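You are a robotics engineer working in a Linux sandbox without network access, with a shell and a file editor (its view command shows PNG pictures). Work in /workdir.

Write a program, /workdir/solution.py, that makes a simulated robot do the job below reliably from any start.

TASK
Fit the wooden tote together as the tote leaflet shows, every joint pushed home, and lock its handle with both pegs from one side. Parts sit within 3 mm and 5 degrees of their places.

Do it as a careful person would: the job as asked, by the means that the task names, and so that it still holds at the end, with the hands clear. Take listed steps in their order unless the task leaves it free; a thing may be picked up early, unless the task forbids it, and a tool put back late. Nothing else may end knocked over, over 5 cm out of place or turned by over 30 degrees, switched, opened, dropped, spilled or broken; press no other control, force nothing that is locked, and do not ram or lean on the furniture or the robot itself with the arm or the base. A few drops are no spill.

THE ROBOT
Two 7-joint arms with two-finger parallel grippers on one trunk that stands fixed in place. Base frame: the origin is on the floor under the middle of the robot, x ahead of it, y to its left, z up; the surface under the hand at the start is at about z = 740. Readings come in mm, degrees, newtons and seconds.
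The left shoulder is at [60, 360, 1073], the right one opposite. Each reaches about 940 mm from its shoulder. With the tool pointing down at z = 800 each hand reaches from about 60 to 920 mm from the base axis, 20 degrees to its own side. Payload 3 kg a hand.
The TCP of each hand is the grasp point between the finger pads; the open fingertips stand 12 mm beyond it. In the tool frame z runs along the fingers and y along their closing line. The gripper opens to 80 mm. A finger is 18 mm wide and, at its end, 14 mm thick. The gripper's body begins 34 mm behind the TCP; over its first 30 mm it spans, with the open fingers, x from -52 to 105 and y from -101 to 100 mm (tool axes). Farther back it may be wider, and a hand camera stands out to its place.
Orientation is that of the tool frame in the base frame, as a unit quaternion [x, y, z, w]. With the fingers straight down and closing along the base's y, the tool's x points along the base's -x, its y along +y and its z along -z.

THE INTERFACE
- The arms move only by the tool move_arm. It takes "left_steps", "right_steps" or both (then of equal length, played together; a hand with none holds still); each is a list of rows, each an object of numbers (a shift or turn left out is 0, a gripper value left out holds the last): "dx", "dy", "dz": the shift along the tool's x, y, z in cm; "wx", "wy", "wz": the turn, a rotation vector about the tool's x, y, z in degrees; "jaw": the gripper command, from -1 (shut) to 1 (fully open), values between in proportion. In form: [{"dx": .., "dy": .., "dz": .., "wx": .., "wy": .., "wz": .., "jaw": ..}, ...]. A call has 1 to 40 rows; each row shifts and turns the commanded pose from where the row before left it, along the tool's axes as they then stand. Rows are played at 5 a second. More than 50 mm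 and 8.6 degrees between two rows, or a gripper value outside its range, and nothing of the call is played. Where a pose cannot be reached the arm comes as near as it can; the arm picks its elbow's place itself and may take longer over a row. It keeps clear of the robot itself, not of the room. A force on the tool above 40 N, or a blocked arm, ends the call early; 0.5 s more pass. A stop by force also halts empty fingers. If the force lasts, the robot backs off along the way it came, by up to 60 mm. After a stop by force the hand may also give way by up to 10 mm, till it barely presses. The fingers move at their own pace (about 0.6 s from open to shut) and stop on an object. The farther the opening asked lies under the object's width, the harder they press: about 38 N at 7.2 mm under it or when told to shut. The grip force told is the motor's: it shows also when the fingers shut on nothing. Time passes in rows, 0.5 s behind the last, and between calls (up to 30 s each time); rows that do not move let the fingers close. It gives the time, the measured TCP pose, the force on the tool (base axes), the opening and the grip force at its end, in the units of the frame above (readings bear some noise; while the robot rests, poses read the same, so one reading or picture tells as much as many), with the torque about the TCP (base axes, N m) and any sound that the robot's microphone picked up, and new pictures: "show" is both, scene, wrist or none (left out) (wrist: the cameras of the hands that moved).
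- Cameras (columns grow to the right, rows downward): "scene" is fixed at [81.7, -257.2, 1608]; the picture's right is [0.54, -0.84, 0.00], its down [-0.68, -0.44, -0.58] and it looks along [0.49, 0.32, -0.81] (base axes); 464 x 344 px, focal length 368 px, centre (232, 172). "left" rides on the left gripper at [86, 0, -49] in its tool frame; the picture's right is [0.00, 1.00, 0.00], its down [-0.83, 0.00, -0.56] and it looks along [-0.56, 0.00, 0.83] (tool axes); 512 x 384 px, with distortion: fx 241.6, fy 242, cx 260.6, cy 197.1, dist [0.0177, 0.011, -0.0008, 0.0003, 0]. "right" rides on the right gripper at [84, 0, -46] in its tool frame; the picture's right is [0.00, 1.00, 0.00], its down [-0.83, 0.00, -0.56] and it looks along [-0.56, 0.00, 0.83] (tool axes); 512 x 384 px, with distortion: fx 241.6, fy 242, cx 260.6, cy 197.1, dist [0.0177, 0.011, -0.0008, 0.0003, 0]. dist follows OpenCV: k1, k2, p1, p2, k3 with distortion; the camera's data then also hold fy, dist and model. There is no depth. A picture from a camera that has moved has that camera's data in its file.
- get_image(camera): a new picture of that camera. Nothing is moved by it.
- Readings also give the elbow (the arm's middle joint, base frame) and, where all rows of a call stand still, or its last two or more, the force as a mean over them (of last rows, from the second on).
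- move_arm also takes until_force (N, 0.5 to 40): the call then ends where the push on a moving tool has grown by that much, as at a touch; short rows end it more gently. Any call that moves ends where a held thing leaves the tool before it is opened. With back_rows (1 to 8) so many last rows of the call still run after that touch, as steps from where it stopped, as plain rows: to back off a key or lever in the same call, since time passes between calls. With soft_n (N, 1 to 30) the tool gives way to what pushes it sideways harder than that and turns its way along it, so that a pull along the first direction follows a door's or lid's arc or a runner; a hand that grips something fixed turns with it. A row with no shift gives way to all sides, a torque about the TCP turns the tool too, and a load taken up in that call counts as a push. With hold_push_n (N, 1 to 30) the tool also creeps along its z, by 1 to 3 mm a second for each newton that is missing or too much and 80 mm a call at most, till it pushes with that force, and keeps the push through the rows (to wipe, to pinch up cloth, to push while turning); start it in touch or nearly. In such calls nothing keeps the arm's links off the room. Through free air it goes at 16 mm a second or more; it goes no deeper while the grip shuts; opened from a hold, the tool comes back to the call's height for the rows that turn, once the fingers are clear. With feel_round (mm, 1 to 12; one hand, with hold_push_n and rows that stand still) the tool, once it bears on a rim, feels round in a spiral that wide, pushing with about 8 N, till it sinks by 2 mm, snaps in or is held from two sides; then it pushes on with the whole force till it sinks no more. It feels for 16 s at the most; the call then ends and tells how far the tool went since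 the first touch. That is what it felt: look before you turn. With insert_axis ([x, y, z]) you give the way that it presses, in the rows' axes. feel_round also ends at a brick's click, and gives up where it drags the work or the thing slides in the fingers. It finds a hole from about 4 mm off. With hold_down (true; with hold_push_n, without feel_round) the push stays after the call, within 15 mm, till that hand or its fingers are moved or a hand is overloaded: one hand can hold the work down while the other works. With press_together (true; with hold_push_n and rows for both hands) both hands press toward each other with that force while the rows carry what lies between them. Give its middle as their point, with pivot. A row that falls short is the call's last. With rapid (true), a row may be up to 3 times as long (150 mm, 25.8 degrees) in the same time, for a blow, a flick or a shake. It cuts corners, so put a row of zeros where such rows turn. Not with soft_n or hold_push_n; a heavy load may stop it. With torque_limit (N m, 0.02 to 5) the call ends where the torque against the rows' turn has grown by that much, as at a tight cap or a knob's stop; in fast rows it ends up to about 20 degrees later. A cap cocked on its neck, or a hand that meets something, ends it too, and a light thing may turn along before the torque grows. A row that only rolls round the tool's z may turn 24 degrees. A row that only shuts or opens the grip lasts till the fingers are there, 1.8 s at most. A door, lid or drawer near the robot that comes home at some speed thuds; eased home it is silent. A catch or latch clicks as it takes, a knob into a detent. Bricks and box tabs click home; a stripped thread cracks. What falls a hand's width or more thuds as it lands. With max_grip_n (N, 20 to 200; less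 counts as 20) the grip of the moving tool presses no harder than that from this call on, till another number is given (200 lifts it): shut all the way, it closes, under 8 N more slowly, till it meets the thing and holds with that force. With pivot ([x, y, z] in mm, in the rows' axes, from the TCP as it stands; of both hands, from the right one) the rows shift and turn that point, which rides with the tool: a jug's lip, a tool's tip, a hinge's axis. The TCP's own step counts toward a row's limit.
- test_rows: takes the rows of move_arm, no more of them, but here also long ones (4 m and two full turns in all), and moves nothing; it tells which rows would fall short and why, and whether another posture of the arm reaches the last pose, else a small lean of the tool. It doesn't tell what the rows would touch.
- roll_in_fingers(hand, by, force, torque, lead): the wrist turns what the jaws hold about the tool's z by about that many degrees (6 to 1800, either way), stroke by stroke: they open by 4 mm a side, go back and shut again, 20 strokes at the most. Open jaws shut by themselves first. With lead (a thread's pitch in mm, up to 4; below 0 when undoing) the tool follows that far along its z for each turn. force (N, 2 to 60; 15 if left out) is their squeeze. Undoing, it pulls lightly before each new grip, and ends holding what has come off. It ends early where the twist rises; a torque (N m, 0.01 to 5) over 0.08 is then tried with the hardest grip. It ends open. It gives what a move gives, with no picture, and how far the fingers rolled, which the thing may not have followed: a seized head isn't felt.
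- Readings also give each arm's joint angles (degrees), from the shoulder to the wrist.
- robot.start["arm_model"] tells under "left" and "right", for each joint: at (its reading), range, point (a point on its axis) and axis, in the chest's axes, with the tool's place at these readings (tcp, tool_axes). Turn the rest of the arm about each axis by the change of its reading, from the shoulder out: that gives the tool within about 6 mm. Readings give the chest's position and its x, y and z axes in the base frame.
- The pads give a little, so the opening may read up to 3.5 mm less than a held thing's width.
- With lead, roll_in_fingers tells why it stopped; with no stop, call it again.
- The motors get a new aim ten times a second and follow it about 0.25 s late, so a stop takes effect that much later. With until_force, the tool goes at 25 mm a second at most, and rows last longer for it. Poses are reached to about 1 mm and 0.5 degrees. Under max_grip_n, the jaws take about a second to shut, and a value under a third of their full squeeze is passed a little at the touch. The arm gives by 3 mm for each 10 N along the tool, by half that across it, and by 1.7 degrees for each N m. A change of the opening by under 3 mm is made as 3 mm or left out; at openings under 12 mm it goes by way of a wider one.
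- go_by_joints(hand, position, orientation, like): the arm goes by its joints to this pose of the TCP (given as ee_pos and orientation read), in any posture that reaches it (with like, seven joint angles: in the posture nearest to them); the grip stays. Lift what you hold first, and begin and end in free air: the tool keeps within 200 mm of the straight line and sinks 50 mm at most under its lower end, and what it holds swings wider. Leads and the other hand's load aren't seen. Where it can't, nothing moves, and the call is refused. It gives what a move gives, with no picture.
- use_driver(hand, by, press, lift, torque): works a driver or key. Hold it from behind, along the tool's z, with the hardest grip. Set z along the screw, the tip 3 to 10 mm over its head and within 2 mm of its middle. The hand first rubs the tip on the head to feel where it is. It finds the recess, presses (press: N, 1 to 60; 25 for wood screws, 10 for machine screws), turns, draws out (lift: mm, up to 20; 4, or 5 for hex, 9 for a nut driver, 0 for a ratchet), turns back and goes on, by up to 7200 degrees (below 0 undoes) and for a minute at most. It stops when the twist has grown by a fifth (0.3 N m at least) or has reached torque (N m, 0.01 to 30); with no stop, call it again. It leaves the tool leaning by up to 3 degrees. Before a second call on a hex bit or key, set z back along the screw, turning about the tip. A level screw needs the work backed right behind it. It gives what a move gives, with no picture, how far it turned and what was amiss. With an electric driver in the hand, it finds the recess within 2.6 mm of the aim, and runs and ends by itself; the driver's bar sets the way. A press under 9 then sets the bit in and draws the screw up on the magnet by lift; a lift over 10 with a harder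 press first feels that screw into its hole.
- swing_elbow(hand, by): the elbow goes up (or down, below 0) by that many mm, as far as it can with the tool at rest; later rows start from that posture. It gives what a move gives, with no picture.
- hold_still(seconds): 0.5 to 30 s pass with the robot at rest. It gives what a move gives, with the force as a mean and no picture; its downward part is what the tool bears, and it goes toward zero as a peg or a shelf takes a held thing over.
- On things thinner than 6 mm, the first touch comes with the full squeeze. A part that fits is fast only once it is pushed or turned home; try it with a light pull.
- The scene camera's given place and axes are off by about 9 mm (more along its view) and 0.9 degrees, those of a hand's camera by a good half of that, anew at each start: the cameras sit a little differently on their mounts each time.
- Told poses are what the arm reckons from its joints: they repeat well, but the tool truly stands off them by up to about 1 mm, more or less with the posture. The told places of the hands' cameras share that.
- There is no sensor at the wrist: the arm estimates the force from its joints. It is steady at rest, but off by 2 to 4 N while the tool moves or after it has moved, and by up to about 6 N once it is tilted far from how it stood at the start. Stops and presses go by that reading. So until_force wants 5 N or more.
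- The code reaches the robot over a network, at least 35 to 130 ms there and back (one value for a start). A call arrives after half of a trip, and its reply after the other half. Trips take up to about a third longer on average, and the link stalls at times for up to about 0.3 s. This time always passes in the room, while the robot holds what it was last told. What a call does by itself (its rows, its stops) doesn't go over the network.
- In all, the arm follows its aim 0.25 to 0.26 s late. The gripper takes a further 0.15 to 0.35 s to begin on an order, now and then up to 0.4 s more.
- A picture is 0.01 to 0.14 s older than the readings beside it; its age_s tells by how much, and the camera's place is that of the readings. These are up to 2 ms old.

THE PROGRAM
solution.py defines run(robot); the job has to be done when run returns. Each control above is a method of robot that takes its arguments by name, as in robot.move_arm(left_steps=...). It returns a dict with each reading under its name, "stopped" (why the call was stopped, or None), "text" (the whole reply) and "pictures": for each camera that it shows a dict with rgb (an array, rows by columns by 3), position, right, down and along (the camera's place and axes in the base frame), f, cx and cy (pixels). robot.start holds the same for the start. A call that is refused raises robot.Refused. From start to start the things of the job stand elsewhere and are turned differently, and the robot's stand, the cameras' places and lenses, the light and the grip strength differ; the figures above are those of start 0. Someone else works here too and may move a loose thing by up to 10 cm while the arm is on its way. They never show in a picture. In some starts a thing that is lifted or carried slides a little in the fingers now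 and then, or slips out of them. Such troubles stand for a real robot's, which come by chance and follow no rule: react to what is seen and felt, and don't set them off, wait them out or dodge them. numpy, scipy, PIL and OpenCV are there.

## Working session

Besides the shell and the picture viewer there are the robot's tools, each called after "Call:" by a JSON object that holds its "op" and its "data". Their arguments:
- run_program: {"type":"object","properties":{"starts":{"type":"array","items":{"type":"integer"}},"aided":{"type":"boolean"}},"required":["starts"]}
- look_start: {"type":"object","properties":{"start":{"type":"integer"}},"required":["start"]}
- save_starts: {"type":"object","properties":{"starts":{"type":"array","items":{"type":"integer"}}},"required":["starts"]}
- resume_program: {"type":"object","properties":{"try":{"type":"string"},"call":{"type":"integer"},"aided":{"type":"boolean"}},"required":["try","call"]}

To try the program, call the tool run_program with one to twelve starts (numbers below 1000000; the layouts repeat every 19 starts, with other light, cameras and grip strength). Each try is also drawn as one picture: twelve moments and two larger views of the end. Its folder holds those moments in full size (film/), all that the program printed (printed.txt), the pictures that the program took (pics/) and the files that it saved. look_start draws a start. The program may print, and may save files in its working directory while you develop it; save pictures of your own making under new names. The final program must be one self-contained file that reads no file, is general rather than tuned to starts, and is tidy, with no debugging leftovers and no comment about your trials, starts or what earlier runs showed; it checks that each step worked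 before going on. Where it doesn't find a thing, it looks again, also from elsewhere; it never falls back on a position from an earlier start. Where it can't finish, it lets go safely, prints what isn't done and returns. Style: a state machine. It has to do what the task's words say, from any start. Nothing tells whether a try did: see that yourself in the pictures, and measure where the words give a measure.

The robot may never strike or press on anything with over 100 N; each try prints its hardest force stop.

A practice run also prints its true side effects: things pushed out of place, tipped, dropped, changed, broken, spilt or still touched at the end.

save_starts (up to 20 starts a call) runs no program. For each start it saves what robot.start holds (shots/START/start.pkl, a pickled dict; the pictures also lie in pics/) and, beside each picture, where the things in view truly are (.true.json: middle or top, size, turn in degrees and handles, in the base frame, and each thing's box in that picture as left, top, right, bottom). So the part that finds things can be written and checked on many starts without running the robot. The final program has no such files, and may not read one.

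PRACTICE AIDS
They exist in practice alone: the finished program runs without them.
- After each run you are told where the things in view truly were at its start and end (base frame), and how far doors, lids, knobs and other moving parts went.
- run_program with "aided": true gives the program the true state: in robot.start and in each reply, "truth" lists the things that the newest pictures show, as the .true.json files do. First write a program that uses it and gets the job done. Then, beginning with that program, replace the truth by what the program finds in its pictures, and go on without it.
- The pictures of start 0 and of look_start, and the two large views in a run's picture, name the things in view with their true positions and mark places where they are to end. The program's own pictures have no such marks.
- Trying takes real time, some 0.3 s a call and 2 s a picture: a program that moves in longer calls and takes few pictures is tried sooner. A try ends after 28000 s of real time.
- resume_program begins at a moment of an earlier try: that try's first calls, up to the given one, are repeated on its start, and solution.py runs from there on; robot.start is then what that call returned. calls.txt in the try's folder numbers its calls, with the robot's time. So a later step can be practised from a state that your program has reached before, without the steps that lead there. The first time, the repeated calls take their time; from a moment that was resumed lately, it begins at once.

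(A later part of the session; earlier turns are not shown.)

```bash
cd /workdir && sed -n 521,1000p solution.py
```

```text
# ---------------------------------------------------------------- searching the pictures

CELL = 4.0
WORKTOP = (280, 1000, -460, 860)        # the searched area: x from, to, y from, to
LOOKS = {       # what a paint may be taken for
    "pine": ("pine", "orange"), "orange": ("orange", "pine"), "red": ("red",), "brown": ("brown", "orange"),
}


class Plan:
    """What some views show on level grids over an area of the table."""

    def __init__(self, views, area=WORKTOP):
        self.views, self.levels = views, {}
        self.xs, self.ys = np.arange(area[0], area[1], CELL), np.arange(area[2], area[3], CELL)

    def shares(self, paint, height):
        """For each cell at that height: the weight of the views that show the paint there, and of all that show the cell."""
        if height not in self.levels:
            cells = np.stack(np.meshgrid(self.xs, self.ys, height, indexing="ij"), -1).reshape(-1, 3)
            shares = np.zeros((len(PAINTS), len(cells)), np.float32)
            for view in self.views:
                pixels, shown = view.project(cells)
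                if view.load:
                    shown &= ~view.load.hides(view, cells, -2)
                columns, rows = np.rint(pixels[shown]).astype(int).T
                shares[view.paints[rows, columns], shown] += unit(view.camera[:3, 3] - cells[shown])[:, 2] ** 4
            self.levels[height] = shares.reshape(-1, len(self.xs), len(self.ys))
        return self.levels[height][list(PAINTS).index(paint)], self.levels[height].sum(0)

    def spot(self, things, count=3):
        """Likely places of things that stand together: (score, shift and turn on the table), best first.

        The things are given as they would rest about the origin.  A place scores where the views show
        the paint of each top face on that face, and at least one view shows another paint beside it.
        """
        boxes = [(np.sort(apply(thing.pose, box), 0), "brown" if thing.kind == "lid" and k > 1 else thing.shape.paint)
                 for thing in things for k, box in enumerate(thing.shape.hull)]
        half = int(max(np.linalg.norm(np.abs(box[:, :2]).max(0)) for box, _ in boxes) / CELL) + 5
        steps = CELL * np.arange(-half, half + 1)
        cells = np.stack(np.meshgrid(steps, steps, indexing="ij"), -1)
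        terms, covered, weight = [], np.zeros(cells.shape[:2], bool), 0
        for top, paint in sorted({(round(box[1, 2]), paint) for box, paint in boxes}, reverse=True):
            away = np.min([np.maximum(box[0, :2] - cells, cells - box[1, :2]).max(2) for box, own in boxes
                           if own == paint and round(box[1, 2]) >= top], 0)
            inside, outside = (away <= 0) & ~covered, (away > 4) & (away < 16) & ~covered
            covered |= inside
            if inside.sum() > 15:
                painted, seen = self.shares(paint, top - 2)
                worth = np.float32(inside.sum() ** 0.25)
                terms.append((painted / (seen + 0.03), inside * worth / np.float32(inside.sum())))
                terms.append((-((painted + 0.02) / (seen + 0.04)) ** 3, outside * worth / np.float32(outside.sum())))
                weight += worth
        size = [cv2.getOptimalDFTSize(len(axis) + half) for axis in (self.xs, self.ys)]
        spectra = [fft.rfft2(evidence, size) for evidence, _ in terms]
        best, best_turn = np.full((len(self.xs), len(self.ys)), -1.0), 0
        for degrees in range(0, 360, 6):
            warp = cv2.getRotationMatrix2D((half, half), degrees + 180, 1)
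            total = sum(spectrum * fft.rfft2(cv2.warpAffine(pattern, warp, pattern.shape), size)
                        for spectrum, (_, pattern) in zip(spectra, terms))
            score = fft.irfft2(total, size)[half:half + len(self.xs), half:half + len(self.ys)] / weight
            best_turn, best = np.where(score > best, degrees, best_turn), np.maximum(score, best)
        places = []
        for _ in range(count):
            i, j = np.unravel_index(best.argmax(), best.shape)
            places.append((best[i, j], shift(self.xs[i], self.ys[j]) @ turn(Z, best_turn[i, j])))
            best[max(i - 5, 0):i + 6, max(j - 5, 0):j + 6] = -1
        return places

    def bare(self):
        """The middles of the cells where the bare table is seen."""
        cells = np.stack(np.meshgrid(self.xs, self.ys, indexing="ij"), -1)
        return cells[ndimage.binary_opening(self.shares("table", TABLE)[0] > 0)]

    def wall(self):
        """How far to the left the table top is seen to reach."""
        beyond = (np.sum(self.shares("table", TABLE)[0] > 0, 0) < 20) & (self.ys > 400)
        return self.ys[np.nonzero(beyond)[0].min(initial=len(self.ys) - 1)] - CELL

    def leaflet(self):
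        """How far ahead the foot of the leaflets stands."""
        painted, seen = self.shares("white", TABLE)
        white = ndimage.binary_opening(painted > 0.7 * seen, np.ones((3, 8))) & (self.xs[:, None] > 650)
        return self.xs[np.nonzero(white.sum(1) > 25)[0].min(initial=len(self.xs) - 1)] - CELL


class Cloud:
    """For each point in a box, how the views speak for (1) or against (-1) a part's paint that no known thing accounts for."""

    def __init__(self, views, part, room, box, pitch):
        self.shape, self.corner, self.pitch = part.shape, box[0], pitch
        known, table = [thing for thing in room.things if thing is not part], room.box()[:, :2]
        cells = np.stack(np.meshgrid(*[np.arange(low, high, pitch) for low, high in box.T], indexing="ij"), -1)
        self.cells = cells.reshape(-1, 3)
        ayes, noes = np.zeros((2, len(self.cells)))
        for view in views:
            pixels, shown = view.project(self.cells)
            for thing in known:
                shown[shown] = ~thing.hides(view, self.cells[shown], -2)
            columns, rows = np.rint(pixels[shown]).astype(int).T
            painted = shown.copy()
            painted[shown] = np.isin(view.paints[rows, columns], [list(PAINTS).index(paint) for paint in LOOKS[part.shape.paint]])
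            noes += shown & ~painted
            rays = self.cells - view.camera[:3, 3]
            feet = self.cells + rays * (self.cells[:, 2:] - TABLE) / (-rays[:, 2:]).clip(1)
            painted &= ((feet[:, :2] > table[0]) & (feet[:, :2] < table[1])).all(1)
            for thing in known:
                if set(LOOKS.get(thing.shape.paint, ())) & set(LOOKS[part.shape.paint]):
                    painted[painted] = ~thing.hides(view, feet[painted], -3)
            ayes += painted
        votes = ((ayes - 2 * noes) / (ayes + noes + 1)).clip(-1, 1)
        for thing in known:
            local = apply(inv(thing.place()), self.cells)
            near = ((local > thing.shape.bounds[0]) & (local < thing.shape.bounds[1])).all(1)
            near[near] = thing.shape.distance(local[near]) < -1.5
            votes[near] = -1
        self.votes = votes.reshape(cells.shape[:3])

    def lumps(self, earlier):
        """The middles of the thickest lumps of the paint that an earlier cloud did not have."""
        new = self.votes - ndimage.maximum_filter(earlier.votes, 3).clip(0.3)
        mass = ndimage.gaussian_filter(new.clip(0), self.shape.radius / 6 / self.pitch, mode="constant").ravel()
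        for _ in range(3):
            if mass.max() > 0:
                yield (middle := self.cells[mass.argmax()])
                mass[np.linalg.norm((self.cells - middle)[:, :2], axis=1) < self.shape.radius] = 0

    def poses(self):
        """Poses in which the part lies well within the paint, by a random search: some free ones, and some flat on the table."""
        middle = self.shape.bounds.mean(0)
        points = self.shape.grid[self.shape.distance(self.shape.grid) < 0.5] - middle
        points = 0.94 * RANDOM.permutation(points)[:250]

        def worth(places, turns):
            at = (places[:, None] + points @ turns.as_matrix().transpose(0, 2, 1) - self.corner) / self.pitch
            return ndimage.map_coordinates(self.votes, at.reshape(-1, 3).T, order=1, cval=-1).reshape(len(places), -1).mean(1)

        odds = self.votes.ravel().clip(0) ** 4 + 1e-9
        places, turns = RANDOM.choice(self.cells, 8000, p=odds / odds.sum()), Rotation.random(8000, RANDOM)
        worths = worth(places, turns)
        for keep, size in zip(np.geomspace(600, 100, 70).astype(int), np.geomspace(7, 0.5, 70)):
            best = np.argsort(-worths)[:keep]
            places, turns, worths = places[best], turns[best], worths[best]
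            steps = RANDOM.normal(0, size, (keep, 6)) * (RANDOM.random((keep, 6)) < 0.5)
            trial = places + steps[:, :3], turns * Rotation.from_rotvec(steps[:, 3:] / (self.shape.bounds[1] - middle)[[2, 0, 0]])
            better = (found := worth(*trial)) > worths
            places[better], turns[better], worths[better] = trial[0][better], trial[1][better], found[better]

        def best_of(places, turns, count):
            poses = []
            for k in np.argsort(-worth(places, turns)):
                pose = twist(np.r_[places[k], turns[k].as_rotvec()]) @ shift(*-middle)
                if len(poses) < count and all(np.abs(apply(pose, points) - apply(other, points)).max() > 8 for other in poses):
                    poses.append(pose)
            return poses

        poses, headings = best_of(places, turns, 12), np.arctan2(*turns.apply(X).T[1::-1])
        for roll in np.arange(4) * np.pi / 2:
            flat = Rotation.from_rotvec(headings[:, None] * Z) * Rotation.from_rotvec(roll * X)
            heights = TABLE + np.abs(flat.as_matrix()[:, 2]) @ (self.shape.bounds[1] - middle)
            poses += best_of(np.c_[places[:, :2], heights], flat, 3)
        return poses


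def kit():
    """The things as they are laid out, in groups that stand together about the origin."""
    board = TABLE + 20
    return [
        [Thing("floor", shift(z=TABLE + 18))],
        [Thing("long stand", shift(z=TABLE)), *[Thing("divider", shift(0, y, board)) for y in (-77, -27)],
         *[Thing("end", shift(0, y, board)) for y in (25, 77)]],
        [Thing("short stand", shift(z=TABLE)), *[Thing("side", shift(0, y, board)) for y in (-26, 26)]],
        [Thing("peg rest", shift(z=TABLE)), *[Thing("peg", shift(-27, y, board)) for y in (-24.5, 24.5)]],
        [Thing("lid", shift(z=TABLE + 6))],
        [Thing("handle", shift(z=TABLE + 15))],
    ]


# ---------------------------------------------------------------- the arms

GIRTH = 55
HAND_BALLS = np.array([(0, -55, -65), (0, 55, -65), (65, 0, -70), (0, 0, -65), (0, 0, -130), (0, 0, -190), (0, 0, -245)], float)


class Trouble(Exception):
    """A step did not go as planned."""


class Chain:
    """Kinematics of one arm."""

    def __init__(self, start, hand):
        model, axes, chest = start["arm_model"][hand], np.array(start["chest axes"]).T, np.array(start["chest position"])
        self.zero, self.limits = np.array(model["at"]), np.array(model["range"])
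        self.points, self.axes = np.array(model["point"]) @ axes.T + chest, unit(np.array(model["axis"]) @ axes.T)
        self.tool = shift(*(axes @ model["tcp"] + chest))
        self.tool[:3, :3] = Rotation.from_matrix(axes @ np.array(model["tool_axes"]).T).as_matrix()

    def forward(self, joints):
        """The tool's pose, and a point and the axis of each joint."""
        frame, points, axes = np.eye(4), np.empty((7, 3)), np.empty((7, 3))
        for k, angle in enumerate(np.radians(joints - self.zero)):
            points[k], axes[k] = apply(frame, self.points[k]), frame[:3, :3] @ self.axes[k]
            link = np.eye(4)
            link[:3, :3] = spin(self.axes[k] * angle)
            link[:3, 3] = self.points[k] - link[:3, :3] @ self.points[k]
            frame = frame @ link
        return frame @ self.tool, points, axes

    def solve(self, pose, joints, swivel):
        """Joint angles near the given ones that reach the pose with the third joint at swivel, or None."""
        for _ in range(30):
            tool, points, axes = self.forward(joints)
            miss = np.r_[pose[:3, 3] - tool[:3, 3], 300 * cv2.Rodrigues(pose[:3, :3] @ tool[:3, :3].T)[0].ravel(),
                         100 * np.radians(swivel - joints[2])]
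            if np.linalg.norm(miss) < 0.5:
                return joints
            jacobian = np.vstack([np.cross(axes, tool[:3, 3] - points).T, 300 * axes.T, 100 * np.eye(7)[2]])
            step = np.degrees(np.linalg.solve(jacobian.T @ jacobian + 100 * np.eye(7), jacobian.T @ miss))
            moved = (joints + step * min(1, 30 / np.abs(step).max())).clip(self.limits[:, 0] + 2, self.limits[:, 1] - 2)
            if np.abs(moved - joints).max() < 0.02:
                break
            joints = moved
        return None

    def postures(self, pose, swivel):
        """Elbow-up postures that reach the pose."""
        way = pose[:3, 3] - 210 * pose[:3, 2] - self.points[0]
        bearing = np.degrees(np.arctan2(way[1], way[0]))
        roll = heading(pose @ inv(DOWN)) - bearing
        for last in (roll - 360, roll, roll + 360):
            last *= self.axes[6, 2]
            if self.limits[6, 0] - 45 < last < self.limits[6, 1] + 45:
                guess = np.array([(bearing * self.axes[0, 2]) - 0.7 * swivel, 15, swivel, 110, 0, 55, last])
                joints = self.solve(pose, guess.clip(*self.limits.T), swivel)
                if joints is not None:
                    yield joints

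    def skeleton(self, joints):
        """Centres of balls of radius GIRTH that cover the forearm, the wrist and the hand."""
        tool, points, axes = self.forward(joints)
        forearm = np.linspace(points[3], points[4], 9)
        return np.vstack([forearm, forearm[4:] + 70 * axes[5], forearm[4:] - 70 * axes[5], apply(tool, HAND_BALLS)])

    def strain(self, joints):
        """How awkward a posture is: near the joints' limits, stretched out, with the elbow swung aside or the wrist bent back."""
        room = np.minimum(joints - self.limits[:, 0], self.limits[:, 1] - joints)
        bends = max(0, 62 - joints[3]) / 10, joints[2] / 40, joints[4] / 90, max(0, 14 - joints[5]) / 8
        return (np.r_[(20 - room).clip(0) / 8, bends] ** 2).sum()


def camera_pose(picture):
    pose = shift(*picture["position"])
    pose[:3, :3] = Rotation.from_matrix(np.array([picture[k] for k in ("right", "down", "along")]).T).as_matrix()
    return pose


class Arm:
    """One arm with its hand and camera.  pose is where the tool is, aim where it is told to be."""

    def __init__(self, robot, hand):
        self.robot, self.hand = robot, hand
        self.side = 1 if hand == "left" else -1
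        self.chain = Chain(robot.start, hand)
        self.read(robot.start)
        self.aim = self.pose
        self.mount = self.told_mount = inv(self.pose) @ camera_pose(robot.start["pictures"][hand])
        self.table_tint, self.load, self.grip = np.array([-0.06, -0.12, 5.0]), None, None

    def read(self, reply):
        self.pose = shift(*reply[self.hand + "_ee_pos"])
        self.pose[:3, :3] = Rotation.from_quat(reply[self.hand + "_orientation"]).as_matrix()
        self.joints = np.array(reply[self.hand + "_joint angles"], float)
        self.gap = reply[self.hand + "_finger_gap"]
        self.force = np.array(reply[self.hand + "_force"], float)
        self.stopped = reply["stopped"]
        if self.stopped:
            self.aim = self.pose

    def view(self, reply):
        """The reply's picture.  The camera's axes are told more finely than the tool's, so they refine the pose."""
        picture = reply["pictures"][self.hand]
        self.pose = self.pose.copy()
        self.pose[:3, :3] = camera_pose(picture)[:3, :3] @ self.told_mount[:3, :3].T
        return View(self, picture, self.pose, self.gap)

    def play(self, rows, **options):
        reply = self.robot.move_arm(**{self.hand + "_steps": rows}, **options)
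        self.read(reply)
        return reply

    def look(self):
        return self.view(self.play([{}, {}], show="wrist"))

    def rows(self, target, step):
        """Rows along the straight line from the aim to the target."""
        way, angle = target[:3, 3] - self.aim[:3, 3], np.degrees(untwist(inv(self.aim) @ target)[3:])
        count = max(1, int(np.ceil(max(np.linalg.norm(way) / step, np.linalg.norm(angle) / min(6, step)))))
        rows, axes = [], self.aim[:3, :3]
        for _ in range(count):
            values = np.r_[axes.T @ way / 10, angle] / count
            rows.append(dict(zip(("dx", "dy", "dz", "wx", "wy", "wz"), map(float, values))))
            axes = axes @ spin(np.radians(angle) / count)
        return rows

    def path(self, targets, step=25.0, rest=0, **options):
        """Move in straight lines through the targets, step mm a row.  True if nothing stopped it."""
        rows = []
        for target in targets:
            rows += self.rows(target, step)
            self.aim = target
        rows += [{}] * rest
        for first in range(0, len(rows), 40):
            self.play(rows[first:first + 40], **options)
            if self.stopped:
                return False
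        return True

    def line(self, target, step=25.0, **options):
        return self.path([target], step, **options)

    def rest(self):
        """Stand still for a moment and give the force on the tool."""
        stopped = self.stopped
        self.play([{}, {}])
        self.stopped = stopped
        return self.force

    def settle(self, target):
        """Move to a near target with a last row that is large enough to be followed closely."""
        return self.path([shift(z=2) @ target @ turn(Z, 1.3)], 10) and self.line(target)

    def swing(self, target, joints):
        """Move by the joints into the given posture.  True if the arm got there."""
        try:
            self.read(self.robot.go_by_joints(hand=self.hand, position=target[:3, 3].tolist(), like=joints.tolist(),
                                              orientation=Rotation.from_matrix(target[:3, :3]).as_quat().tolist()))
        except self.robot.Refused:
            return False
        self.aim = self.pose
        return not self.stopped

    def jaws(self, gap, **options):
        self.play([{"jaw": float(np.clip(gap / 40 - 1, -1, 1))}, {}, {}, {}], **options)


def gaze(arm, target, distance, bearing, slope):
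    """Tool pose whose camera looks at the target along that bearing, slope degrees below the horizon."""
    camera = shift(*target) @ turn(Z, bearing) @ turn(Y, slope + 90) @ turn(Z, 90) @ shift(z=-distance)
    return camera @ inv(arm.mount)


# ---------------------------------------------------------------- planning

HAND_BODY = [block(-20, 20, -103, 103, -60, -34), block(-27, 27, -103, 103, -80, -60), block(-33, 33, -103, 103, -106, -80),
             block(-52, -20, -18, 18, -82, -41), block(74, 113, -14, 14, -86, -48), block(27, 86, -14, 14, -100, -70),
             block(-47, 47, -47, 47, -240, -106), block(-90, 90, -47, 47, -150, -112), block(-47, 47, -90, 90, -150, -112)]
LEAFLET_LEAN = np.radians(27)
TALLEST = TABLE + 160
AMPLE = 14.0        # a clearance beyond which more is no better


@functools.cache
def hand_shape(gap):
    """The hand, with the space that its fingers sweep as they shut."""
    return Shape(None, [*HAND_BODY, *finger_blocks(gap), block(-9, 9, -gap / 2 - 1, gap / 2 + 1, -8, 12)], pitch=8.0)


@functools.cache
def finger_shape(gap):
    return Shape(None, finger_blocks(gap))


def clearance(shape, pose, things):
    """Least distance of a solid at that pose from the things, up to AMPLE."""
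    least = AMPLE
    for thing in things:
        seen = inv(thing.pose) @ pose
        if np.linalg.norm(seen[:3, 3]) > shape.radius + thing.shape.radius + AMPLE:
            continue
        for solid, points in ((thing.shape, apply(seen, shape.points)), (shape, apply(inv(seen), thing.shape.points))):
            near = ((points > solid.bounds[0] - least) & (points < solid.bounds[1] + least)).all(1)
            least = solid.distance(points[near]).min(initial=least)
    return least


def cramp(room):
    """The cost of a clearance."""
    return np.inf if room < 2.5 else 3 * (max(AMPLE - room, 0) / (AMPLE - 2.5)) ** 3


def gap_between(balls, others):
    """The gap between two skeletons."""
    return np.linalg.norm(balls[:, None] - others, axis=2).min() - 2 * GIRTH


def crowding(balls, others):
    return cramp(gap_between(balls, others) / 4)


class Room:
    """What the arms have to keep clear of."""

    def __init__(self, things):
        self.things = things
        self.wall, self.leaflet, self.bare = 540, 820, None
        self.failed = collections.Counter()     # how often each grip has gone wrong

    def measure(self, plan):
        """Take the wall, the leaflets and the bare table top from the views."""
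        self.wall, self.leaflet = plan.wall(), plan.leaflet()
        covered = [apply(thing.pose, thing.shape.grid)[:, :2] for thing in self.things]
        self.bare = cKDTree(np.vstack([plan.bare(), *covered]))

    def copy(self):
        room = copy.copy(self)
        room.things = [copy.copy(thing) for thing in self.things]
        return room

    def box(self):
        """The space in which a part may lie."""
        return block(WORKTOP[0], self.leaflet, WORKTOP[2], self.wall - 10, TABLE, TALLEST + 20)

    def table_room(self, thing, pose):
        """Clearance of a thing that rests at that pose; there is none off the table or on something unknown."""
        if self.bare.query(apply(pose, thing.shape.grid)[:, :2])[0].max() > 12:
            return 0
        others = [other for other in self.things if other is not thing and other.holder is None]
        return min(self.free(apply(pose, thing.shape.points)), clearance(thing.shape, pose, others))

    def free(self, points):
        """Least distance of the points from the wall and the leaflets."""
        x, y, z = points.T
        ahead = (self.leaflet - x) * np.cos(LEAFLET_LEAN) + (z - TABLE).clip(None, 360) * np.sin(LEAFLET_LEAN)
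        return min(ahead.min(), self.wall - 8 - y.max())

    def hand_room(self, tool, gap, spare=()):
        """Clearance of the hand at that pose; the spare things are not counted."""
        shape = hand_shape(round(gap))
        points = apply(tool, shape.points)
        things = [thing for thing in self.things if thing.holder is None and thing not in spare]
        return min(self.free(points), points[:, 2].min() - TABLE + 4, clearance(shape, tool, things))

    def arm_room(self, arm, joints):
        """Clearance of the forearm and the wrist."""
        balls = arm.chain.skeleton(joints)[:-len(HAND_BALLS)]
        low = balls[balls[:, 2] < TALLEST + GIRTH + 40]
        gaps = [thing.shape.distance(apply(inv(thing.pose), low)).min() for thing in self.things if len(low) and thing.holder is None]
        return min(self.free(balls[:9]) - 75, min(gaps, default=np.inf) - GIRTH)

    def posture(self, arm, poses, other=None):
        """The easiest posture in which the arm passes through these poses, clear of the other arm's skeleton.

        It gives the strain and the joints at the last pose.
        """
        best = np.inf, None
        for swivel in (0, -30, 30):
            for joints in arm.chain.postures(poses[0], swivel):
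                strain = 0
                for pose in poses:
                    joints = arm.chain.solve(pose, joints, swivel)
                    if joints is None or (room := self.arm_room(arm, joints)) < 0:
                        break
                    crowd = 0 if other is None else crowding(arm.chain.skeleton(joints), other)
                    strain = max(strain, arm.chain.strain(joints) + (max(0, 40 - room) / 20) ** 2 + crowd)
                else:
                    if strain < best[0]:
                        best = strain, joints
            if best[0] < 0.6:
                break
        return best


class Grip:
    """A way to hold a part: the tool's pose in the part's frame, and how the open hand stands off that as it closes."""

    def __init__(self, point, yaw, tilt, width, opening, cost=0.0, aside=0, lean=0, face=np.eye(4)):
        self.tool = shift(*point) @ face @ turn(Z, yaw) @ DOWN @ turn(Y, tilt)
        self.onset = self.tool @ shift(y=aside) @ turn(X, lean)
```

```bash
cd /workdir && sed -n 1001,1420p solution.py
```

```text
        self.width, self.opening = width, opening + 2 * abs(aside)
        self.cost = cost + (tilt / 35) ** 2 + abs(aside) / 12 + abs(lean) / 7

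    def way(self, pose, *distances):
        """The open hand's poses at these distances from a part at that pose."""
        return [shift(*distance * way_out(pose @ self.tool)) @ pose @ self.onset for distance in distances]


def way_out(tool):
    """The direction along the pads that is nearest to straight up."""
    return unit(Z - tool[2, 1] * tool[:3, 1])


def grabs(points, faces, yaws, width, high):
    """Grips across a part that lies with one of these faces up.  It may stay cocked in them.

    The TCP stands that high over the points, or better lower, if the part is propped up.
    """
    return [Grip(point + (high - deep + abs(tilt) / 9) * face[:3, 2], 0, tilt, width, min(width + 24, 80),
                 abs(lean) / 5 + (-1 if deep else abs(tilt) / 10), face=face @ turn(Z, yaw) @ turn(X, lean))
            for point, face, yaw, tilt, lean, deep in itertools.product(points, faces, yaws, (0, -20, 20, -40, 40), (0, -15, 15), (0, 8))]


def mirrored(pairs):
    return sorted({(side * a, side * b) for a, b in pairs for side in (-1, 1)})


TILTS = (-30, -15, 0, 15, 30)
GRIPS = {
    "end": [Grip((0, 0, 113), yaw, tilt, 60, 80) for yaw in (-90, 90) for tilt in TILTS],
    "side": [Grip((x, 0, 42), yaw, tilt, 12, 28, (x / 45) ** 2 + (tilt < 0))
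             for x in (-66, -16, 0, 16, 66) for yaw in (0, 180) for tilt in TILTS],
    "divider": [Grip((x * side, 0, 49), 90 - 90 * side, tilt, 12, 26, (x / 45) ** 2) for side in (-1, 1)
                for x, tilt in ((26, 45), (30, 40), (36, 35), (42, 30), (48, 25), (56, 20), (62, 15), (62, 10))],
    "lid": [Grip((0, 0, 22), yaw, tilt, 20, 40, 0, *offset) for yaw in range(0, 360, 15) for tilt in TILTS
            for offset in mirrored([(0, 0), (14, 0), (12, 10)])],
    "handle": [Grip((x, 0, 7), yaw, tilt, 26, 42, (x / 45) ** 2, *offset) for x in (-70, -35, 0, 35, 70) for yaw in (0, 180)
               for tilt in (0, 20) for offset in mirrored([(0, 0), (10, 0), (18, 0), (6, 10), (14, 10), (6, 18), (14, 18)])],
    "peg": [Grip((-13.5 - tilt / 9, 0, high), 180, tilt, 18, 28, high / 2 + abs(offset[0]) / 8, *offset)
            for tilt in (-15, 0, 15, 30) for high in (0, 5)
            for offset in mirrored([(0, 0), (10, 0), (0, 10), (0, 20), (10, 10), (10, 20), (-10, 20)])],
}
FLAT = turn(X, 90), turn(X, -90)
GRABS = {       # for a part that has fallen over; it then has to be passed to the other hand
    "end": grabs([78 * Z, 90 * Z], FLAT, (-90, 90), 60, 6) + grabs([-11 * Z], FLAT, (-90, 90), 50, 6),
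    "side": grabs([(x, 0, 28) for x in (-119, -78, -56, 56, 78, 119)], FLAT, (0, 180), 56, 9),
    "divider": grabs([(x, 0, 28) for x in (-63, -34, -15, 15, 34, 63)], FLAT, (0, 180), 56, 9),
    "lid": grabs([y * Y for y in (-25, 0, 25)], [turn(X, 180)], (-90, 90), 62, 13.5),
    "handle": grabs([x * X for x in (-70, -35, 35, 70)], FLAT, (0, 180), 30, 2),
    "peg": grabs([56 * X], [turn(Y, 90)], range(0, 360, 45), 8, 0),
}

ORDER = ("end", "side", "divider", "lid", "handle", "peg")
SEATS = {       # in the floor's frame
    "end": [shift(x) @ turn(Z, 90) for x in (-100, 100)],
    "side": [shift(0, y) for y in (-50, 50)],
    "divider": [shift(x) @ turn(Z, 90) for x in (-38, 38)],
    "lid": [shift(z=56)],
    "handle": [shift(z=120)],
    "peg": [shift(x, -30 * side, 120) @ turn(Z, 90 * side) for side in (-1, 1) for x in (-100, 100)],
}
TRAVEL = {"end": 17, "side": 56, "divider": 56, "lid": 6, "handle": 30, "peg": 64}      # from first touch to home
LEADS = {"end": -17 * Z, "side": 14 * Z, "divider": 14 * Z, "lid": -6 * Z, "handle": -15 * Z, "peg": 64 * X}   # what goes in first
NO_WAY = 100.0      # the cost of what can't be done


def joint_axes(kind):
    """Two ways aside and the way out of a joint, in its seat's frame."""
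    return np.array([Z, Y, -X]).T if kind == "peg" else np.eye(3)


def short_of(kind, seat, distance):
    """A part's pose that far short of its seat."""
    return seat @ shift(*distance * joint_axes(kind)[:, 2])


def shortfall(kind, pose, seat):
    """How far the outer of a part's two ends stands from home along its way in."""
    ends = SHAPES[kind].bounds * X
    return ((apply(inv(seat) @ pose, ends) - ends) @ joint_axes(kind)[:, 2]).max()


def in_joint(kind, pose, seat, beyond=-4):
    """Whether a part stands in line with its seat, and no more than beyond mm short of entering it."""
    *aside, out = apply(inv(seat), pose[:3, 3]) @ joint_axes(kind)
    lined_up = abs(pose[:3, 0] @ seat[:3, 0]) > 0.96 and pose[:3, 2] @ seat[:3, 2] > 0.96
    return lined_up and np.linalg.norm(aside) < 10 + max(beyond, 0) and -8 < out < TRAVEL[kind] + max(beyond, -TRAVEL[kind] / 4)


def righted(kind, pose):
    """Of the poses in which a part looks the same, the most upright one."""
    rolls = {"peg": range(360), "handle": (0, 180)}.get(kind, (0,))
    return min((pose @ turn(X, roll) for roll in rolls), key=slant)


def lying(thing):
    """The level pose of a thing that stands the right way up on the bare table, or else None."""
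    level = footing(thing.pose) @ shift(z=-thing.shape.bounds[0, 2])
    return level if thing.holder is None and max(apart(level, thing.pose)) < 3 else None


def levelled(shape, pose):
    """The pose of a board that hangs askew in its stand, turned level about the rail that bears it."""
    first, last = apply(pose, shape.bounds * X)
    pivot = first + (last - first) * np.clip((TABLE + 20 - first[2]) / (last[2] - first[2] + 1e-6), 0, 1)
    return shift(*pivot) @ turn(Z, heading(pose)) @ shift(-apply(inv(pose), pivot)[0])


def open_seats(tote, kind):
    """The free seats for that kind, in the floor's frame.  The second peg goes in from the side of the first."""
    taken = [inv(tote[0].pose) @ thing.pose for thing in tote if thing.kind == kind]
    seats = [seat for seat in SEATS[kind] if all(apart(seat, pose)[0] > 65 for pose in taken)]
    return [seat for seat in seats if kind != "peg" or all(seat[1, 3] * pose[1, 3] > 0 for pose in taken)]


def fingertips(point, yaw, tilt):
    """The tool's pose with the lowest edge of the shut fingers at that point."""
    return Grip(point, yaw, tilt, 0, 0).tool @ shift(9 * np.sign(tilt), 0, -12)


def stroke(arm, joints, tool, seat):
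    """The arm's skeleton at both ends of a peg's way in; tool is the tool's pose in the peg's frame."""
    ends = [arm.chain.solve(short_of("peg", seat, distance) @ tool, joints, joints[2]) for distance in (0, TRAVEL["peg"] + 6)]
    return np.vstack([arm.chain.skeleton(end) for end in (joints, *ends) if end is not None])


def plan_hold(room, arm, floor, seat, worker):
    """How the arm can best hold the tote down by its handle, as near the middle as may be, while a peg goes into the seat.

    worker is the skeleton of the arm that pushes the peg.  It gives the cost, the tool's pose and the joints.
    """
    best, side = (np.inf, None, None), -np.sign(apply(inv(floor), seat[:3, 3])[0])
    holds = []
    for along, tilt, yaw in itertools.product((25, 45, 70), (0, -20, 20, -40, 40, -55, 55), range(0, 360, 30)):
        tool = floor @ fingertips((side * along, 0, 135), yaw, tilt)
        holds.append(((tilt / 50) ** 2 + (along / 45) ** 2 + crowding(apply(tool, HAND_BALLS), worker), tool))
    for cost, tool in sorted(holds, key=lambda hold: hold[0]):
        if cost < best[0] and (cost := cost + cramp(room.hand_room(shift(z=AMPLE) @ tool, 0))) < best[0]:
            strain, joints = room.posture(arm, [shift(z=60) @ tool, tool], worker)
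            best = min(best, (cost + strain, tool, joints), key=lambda hold: hold[0])
    return best


def hold_costs(room, arms, floor, seat):
    """For each arm that could push a peg into the seat, what it costs the other to hold the tote down."""
    costs, tools = {}, [Grip((-13.5, 0, 0), 180, tilt, 18, 28).tool for tilt in (0, 15, -15, 30)]
    for (arm, helper), tool in itertools.product((arms, arms[::-1]), tools):
        if arm not in costs:
            _, joints = room.posture(arm, [short_of("peg", seat, TRAVEL["peg"]) @ tool, seat @ tool])
            if joints is not None:
                costs[arm] = plan_hold(room, helper, floor, seat, stroke(arm, joints, tool, seat))[0]
    return costs


def pick_cost(room, part, grip):
    """What it costs to set the open hand round a part."""
    if (part.pose @ grip.onset)[2, 2] > -0.5:
        return np.inf
    return grip.cost + 4 * room.failed[grip] + cramp(room.hand_room(part.pose @ grip.onset, grip.opening, [part]))


def gets_round(part, grip):
    """Whether the open fingers get round the part without meeting it."""
    return all(clearance(finger_shape(grip.opening), tool, [part]) > 1 for tool in grip.way(part.pose, 0, 12, 24))


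def put_costs(room, part, tool, width, seat):
    """For each way round that the part may go in: the cost, how far above its seat it has to be let go, and that seat."""
    peg = part.kind == "peg"
    slack = 3 * peg + 2.5 * bool(part.holder)
    if tool[2, 2] > -0.4:
        return [(np.inf, 0, seat)]
    return [(*min((short / 7 + cramp(room.hand_room(shift(z=short) @ pose @ tool, width + 8, [part]) + slack), short)
                  for short in ((10, 14, 18, 23) if part.kind == "divider" else (0,))), pose)
            for pose in ([seat] if peg else [seat, seat @ turn(Z, 180)])]


def put_posture(room, arm, kind, tool, seat):
    return room.posture(arm, [seat @ tool, shift(z=40) @ short_of(kind, seat, TRAVEL[kind]) @ tool])


def plan_move(room, arms, part, seat):
    """The cheapest way to bring the part to the seat; arms tells which may do it, and at what extra cost.

    It is (cost, arm, grip, the seat as the part will stand, how far above that it has to be let go).
    """
    holder, best = part.holder, (NO_WAY,)
    for grip in [holder.grip] if holder else sorted(GRIPS[part.kind], key=lambda grip: grip.cost):
        if grip.cost > best[0]:
            break
        pick, tool = (0, inv(part.pose)) if holder else (pick_cost(room, part, grip), grip.tool)
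        puts = put_costs(room, part, tool, grip.width, seat) if pick < best[0] else []
        for arm, extra in arms.items():
            if holder not in (None, arm) or all(pick + extra + put[0] >= best[0] for put in puts):
                continue
            extra += 0 if holder else pick + room.posture(arm, grip.way(part.pose, 0, 90))[0]
            for cost, short, pose in puts:
                if cost + extra < best[0]:
                    move = cost + extra + put_posture(room, arm, part.kind, tool, pose)[0], arm, grip, pose, short
                    best = min(best, move, key=lambda move: move[0])
    return best


def plan_meeting(room, giver, held, taker, grip):
    """Where in the air a part can best be passed on: the cost and the part's pose.  held is the giver's tool in the part's frame."""
    up = unit(-held[:3, 2] - grip.tool[:3, 2])
    ahead = giver.side * unit(np.cross(apply(held, -150 * Z) - apply(grip.tool, -150 * Z), up))
    level, best = np.eye(4), (np.inf, None)
    level[:3, :3] = ahead, np.cross(up, ahead), up
    for x, yaw, pitch in itertools.product((480, 560), (0, -35, 35, -70, 70), (0, -25, 25)):
        pose = shift(x, 0, TALLEST + 150) @ turn(Z, yaw) @ turn(Y, pitch) @ level @ shift(*-(held + grip.tool)[:3, 3] / 2)
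        cost, joints = room.posture(giver, [pose @ held])
        if cost < best[0] and way_out(pose @ grip.tool) @ (pose @ grip.tool)[:3, 2] < -0.7:
            cost += room.posture(taker, grip.way(pose, 0, 130), giver.chain.skeleton(joints)[:-len(HAND_BALLS)])[0]
            hand = Thing("hand", pose @ held, hand_shape(60))
            cost += cramp(min(clearance(hand_shape(grip.opening), tool, [hand]) for tool in grip.way(pose, 25, 50, 90)))
            best = min(best, (cost, pose), key=lambda meeting: meeting[0])
    return best


def plan_relay(room, arms, part, seats):
    """The cheapest way to pick a part up as it lies, or hold it as it is held, and pass it to the other hand for one of the seats.

    It is (cost, giver, its grip, the taker's grip, the part's pose as it is passed).
    """
    holder, options, best = part.holder, [], (NO_WAY,)
    for giver, taker in (arms, arms[::-1]):
        if holder:
            picks = [(0, holder.grip, inv(part.pose))] * (giver is holder)
        else:
            picks = [(cost + room.posture(giver, grab.way(part.pose, 0, 90))[0], grab, grab.tool)
                     for grab in GRABS[part.kind] + GRIPS[part.kind][::3]
                     if (cost := pick_cost(room, part, grab)) < NO_WAY and gets_round(part, grab)]
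        picks = sorted(picks, key=lambda pick: pick[0])[:30]
        puts = [(grip.cost + min(cost + put_posture(room, taker, part.kind, grip.tool, pose)[0] if cost < NO_WAY else cost
                                 for seat in seats for cost, _, pose in put_costs(room, part, grip.tool, grip.width, seat)), grip)
                for grip in GRIPS[part.kind] if picks and np.allclose(grip.onset, grip.tool)]
        for (pick, grab, held), (put, grip) in itertools.product(picks, puts):
            if pick + put < NO_WAY:
                between = clearance(hand_shape(grip.opening), grip.tool, [Thing("hand", held, hand_shape(grab.opening))])
                options.append((pick + put + 4 * room.failed[grip] + cramp(between - 4), giver, grab, held, taker, grip))
    for cost, giver, grab, held, taker, grip in sorted(options, key=lambda option: option[0])[:40]:
        if cost < best[0] - 1:
            extra, meeting = plan_meeting(room, giver, held, taker, grip)
            best = min(best, (cost + extra, giver, grab, grip, meeting), key=lambda relay: relay[0])
    return best


def plan_rest(room, arm):
    """The best place on the table for what the arm holds, with its gripped side up: the cost, the tool's pose and the joints."""
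    part, others, best = arm.load, [thing for thing in room.things if thing.holder is None], (NO_WAY, None, None)
    face = min((turn(X, roll) for roll in range(0, 360, 90)), key=lambda face: (face @ inv(part.pose))[2, 2])
    low = TABLE + 0.5 - apply(face, part.shape.bounds)[:, 2].min()
    for x, y, yaw in itertools.product(range(380, 760, 40), range(-240, 480, 40), range(0, 360, 30)):
        pose = shift(x, y, low) @ turn(Z, yaw) @ face
        tool, cost = pose @ inv(part.pose), np.hypot(x - 520, y - 150 * arm.side) / 100
        if cost < best[0] and (cost := cost + cramp(room.table_room(part, pose))) < best[0]:
            about = min(room.hand_room(shift(z=AMPLE) @ tool, 80), clearance(hand_shape(80), tool, others) - 4)
            if (cost := cost + cramp(about)) < best[0]:
                strain, joints = room.posture(arm, [tool, shift(z=60) @ tool])
                best = min(best, (cost + strain, tool, joints), key=lambda rest: rest[0])
    return best


def plan_step(room, arms, tote, kind):
    """Share the open seats among the loose parts of that kind.  Gives (part, seat, move) for each, the easiest first."""
    floor, parts = tote[0].pose, [thing for thing in room.things if thing.kind == kind and thing not in tote]
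    seats, moves = open_seats(tote, kind), {}
    for s, seat in enumerate(seats):
        extras = hold_costs(room, arms, floor, floor @ seat) if kind == "peg" else dict.fromkeys(arms, 0)
        moves.update({(part, s): plan_move(room, extras, part, floor @ seat) for part in parts})
    shares = [[(part, floor @ seats[s], moves[part, s]) for part, s in zip(parts, order)]
              for order in itertools.permutations(range(len(seats)), len(parts))
              if kind != "peg" or len({seats[s][1, 3] for s in order}) == 1]
    best = min(shares, key=lambda steps: sum(move[0] for _, _, move in steps))
    return sorted(best, key=lambda step: step[2][0])


def rehearse(room, arms, way, kinds):
    """The worst cost of a move for each of these kinds, if the job were done with the floor shifted by way."""
    room, costs = room.copy(), {}
    tote = room.things[:1]
    tote[0].pose = shift(*way) @ tote[0].pose
    for kind in ORDER:
        if kind in kinds:
            costs[kind] = max(move[0] for _, _, move in plan_step(room, arms, tote, kind))
        for part, seat in zip([thing for thing in room.things if thing.kind == kind], SEATS[kind]):
            part.pose, part.holder = tote[0].pose @ seat, None
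            tote.append(part)
    return costs


def crown(thing):
    """A level frame where fingertips that are lowered over the middle of a thing meet it, in the thing's own frame."""
    pose = thing.pose
    middle = apply(pose, thing.shape.bounds.mean(0))
    spots = middle + np.array(list(itertools.product((-12, 0, 12), (-12, 0, 12), np.arange(-20, 100, 0.5))))
    top = spots[thing.shape.distance(apply(inv(pose), spots)) < 0.3, 2].max(initial=middle[2])
    return inv(pose) @ shift(*middle[:2], top) @ turn(Z, heading(pose))


def plan_press(room, arms, part, poses, tools):
    """The easiest of these ways to bear on a part with shut fingers, at these poses of it; arms tells the extra cost of each.

    tools are the tool's poses in the part's frame, with their costs.  It gives the cost, the arm, that pose and the joints.
    """
    best = (np.inf,)
    for cost, tool in tools:
        cost += cramp(min(room.hand_room(pose @ tool, 0, [part]) for pose in poses) + 3)
        for arm, extra in arms.items():
            if cost + extra < best[0]:
                strain, joints = room.posture(arm, [poses[0] @ tool, shift(z=70) @ poses[-1] @ tool])
                best = min(best, (cost + extra + strain, arm, tool, joints), key=lambda press: press[0])
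    return best


def from_above(top):
    """Ways to set the shut fingers on a level frame, with their costs."""
    return [((tilt / 20) ** 2, top @ fingertips((0, 0, 0), yaw, tilt)) for tilt in (0, 15, -15, 30) for yaw in (0, 90, 180, 270)]


def pushes(kind):
    """Ways to push a part home with the shut fingers, with their costs."""
    if kind == "peg":
        return [((tilt / 20) ** 2, Grip((-16, 0, -5), 180, tilt, 0, 0).tool @ shift(-9, 0, -12)) for tilt in (0, 15, -15, 30)]
    return from_above(shift(20 * (kind == "end"), 0, 15 if kind == "handle" else SHAPES[kind].bounds[1, 2]))


def plan_drag(room, arms, thing, way):
    free = {arm: 0 for arm in arms if not arm.load}
    return plan_press(room, free, thing, [shift(*way) @ thing.pose, thing.pose], from_above(crown(thing)))


def drag_ways(room, arms, thing, longest=90):
    """The shifts by which a thing on the table can be dragged, the short ones first."""
    here = min(room.table_room(thing, thing.pose), 6)
    angles = set(range(0, 360, 30))
    for distance in (10, 25, 40, 60, *range(90, longest + 1, 25)):
        for angle in sorted(angles):
            way = distance * turn(Z, heading(thing.pose) + angle)[:3, 0]
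            clear = room.table_room(thing, shift(*way) @ thing.pose)
            if clear < here - 0.5:
                angles.remove(angle)
            elif distance > 10 and clear > 6 and plan_drag(room, arms, thing, way)[0] < NO_WAY:
                yield way


def elbow_room(room, arms, part, way):
    """How freely a hand could come straight down round a part that lay flat, that much further on."""
    best = -np.inf
    for grab in GRABS[part.kind]:
        tool = footing(shift(*way) @ part.pose @ grab.tool) @ shift(z=24) @ DOWN
        if grab.cost == 0 and (clear := room.hand_room(tool, grab.opening, [part])) > best:
            best = max(best, clear - min(20, *[room.posture(arm, [tool])[0] for arm in arms]))
    return best


# ---------------------------------------------------------------- moving about

COMFORT = 10.0      # the cost up to which a move is easy enough
PARKED = {"left": shift(260, 400, 1340) @ DOWN, "right": shift(360, -420, 1150) @ DOWN}


class Mover:
    """Takes the hands from place to place over the table."""

    def __init__(self, robot):
        self.arms = [Arm(robot, hand) for hand in HANDS]
        self.room = Room([thing for group in kit() for thing in group])

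    def other(self, arm):
        return self.arms[1 - self.arms.index(arm)]

    def outline(self, arm, tool):
        """Points on the hand and its load with the tool at that pose."""
        points = hand_shape(round(arm.gap)).points
        if arm.load:
            points = np.vstack([points, apply(arm.load.pose, arm.load.shape.points)])
        return apply(tool, points)

    def raised(self, arm, tool, joints, least):
        """A pose above the given one from which the arm can swing over everything, drawn in by least or more, and its joints."""
        rise = max(0, TALLEST + 45 - self.outline(arm, tool)[:, 2].min())
        inward = unit((arm.chain.points[0] - tool[:3, 3]) * (1, 1, 0))
        for pull in range(least, 260, 15):
            pose = shift(*(pull * inward + rise * Z)) @ tool
            found = arm.chain.solve(pose, joints, joints[2])
            if found is not None and found[3] > 45:
                return pose, found
        return None, None

    def swing_room(self, arm, first, last):
        """Least distance of the hand and its load from the wall, the leaflets and the other arm on a way by the joints."""
        other = self.other(arm).chain.skeleton(self.other(arm).joints)
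        return min(min(self.room.free(self.outline(arm, arm.chain.forward(joints)[0])), gap_between(arm.chain.skeleton(joints), other))
                   for joints in np.linspace(first, last, 16))

    def swing_over(self, arm, target, joints, split=True):
        """Lift the hand and swing it to above the target, if need be nearer to the shoulder or in two legs."""
        here, posture = arm.aim, arm.joints
        if joints is None:
            raise Trouble("that place is out of reach")
        for pull in (0, 60, 120, 180):
            (start, first), (over, last) = self.raised(arm, here, posture, pull), self.raised(arm, target, joints, pull)
            if start is None or over is None or self.swing_room(arm, first, last) < 12:
                continue
            if apart(start, arm.aim)[0] > 10 and not arm.path(by_the_top(arm.aim, start), 30):
                raise Trouble("the hand was stopped as it rose")
            if arm.swing(over, last):
                return
        if not split:
            raise Trouble("the arm found no way over")
        middle = (arm.joints + joints) / 2
        self.swing_over(arm, arm.chain.forward(middle)[0], middle, False)
        self.swing_over(arm, target, joints, False)

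    def come_down(self, arm, target):
        if not arm.path(by_the_top(arm.aim, target), 30):
            raise Trouble("the hand was stopped as it came down")
```

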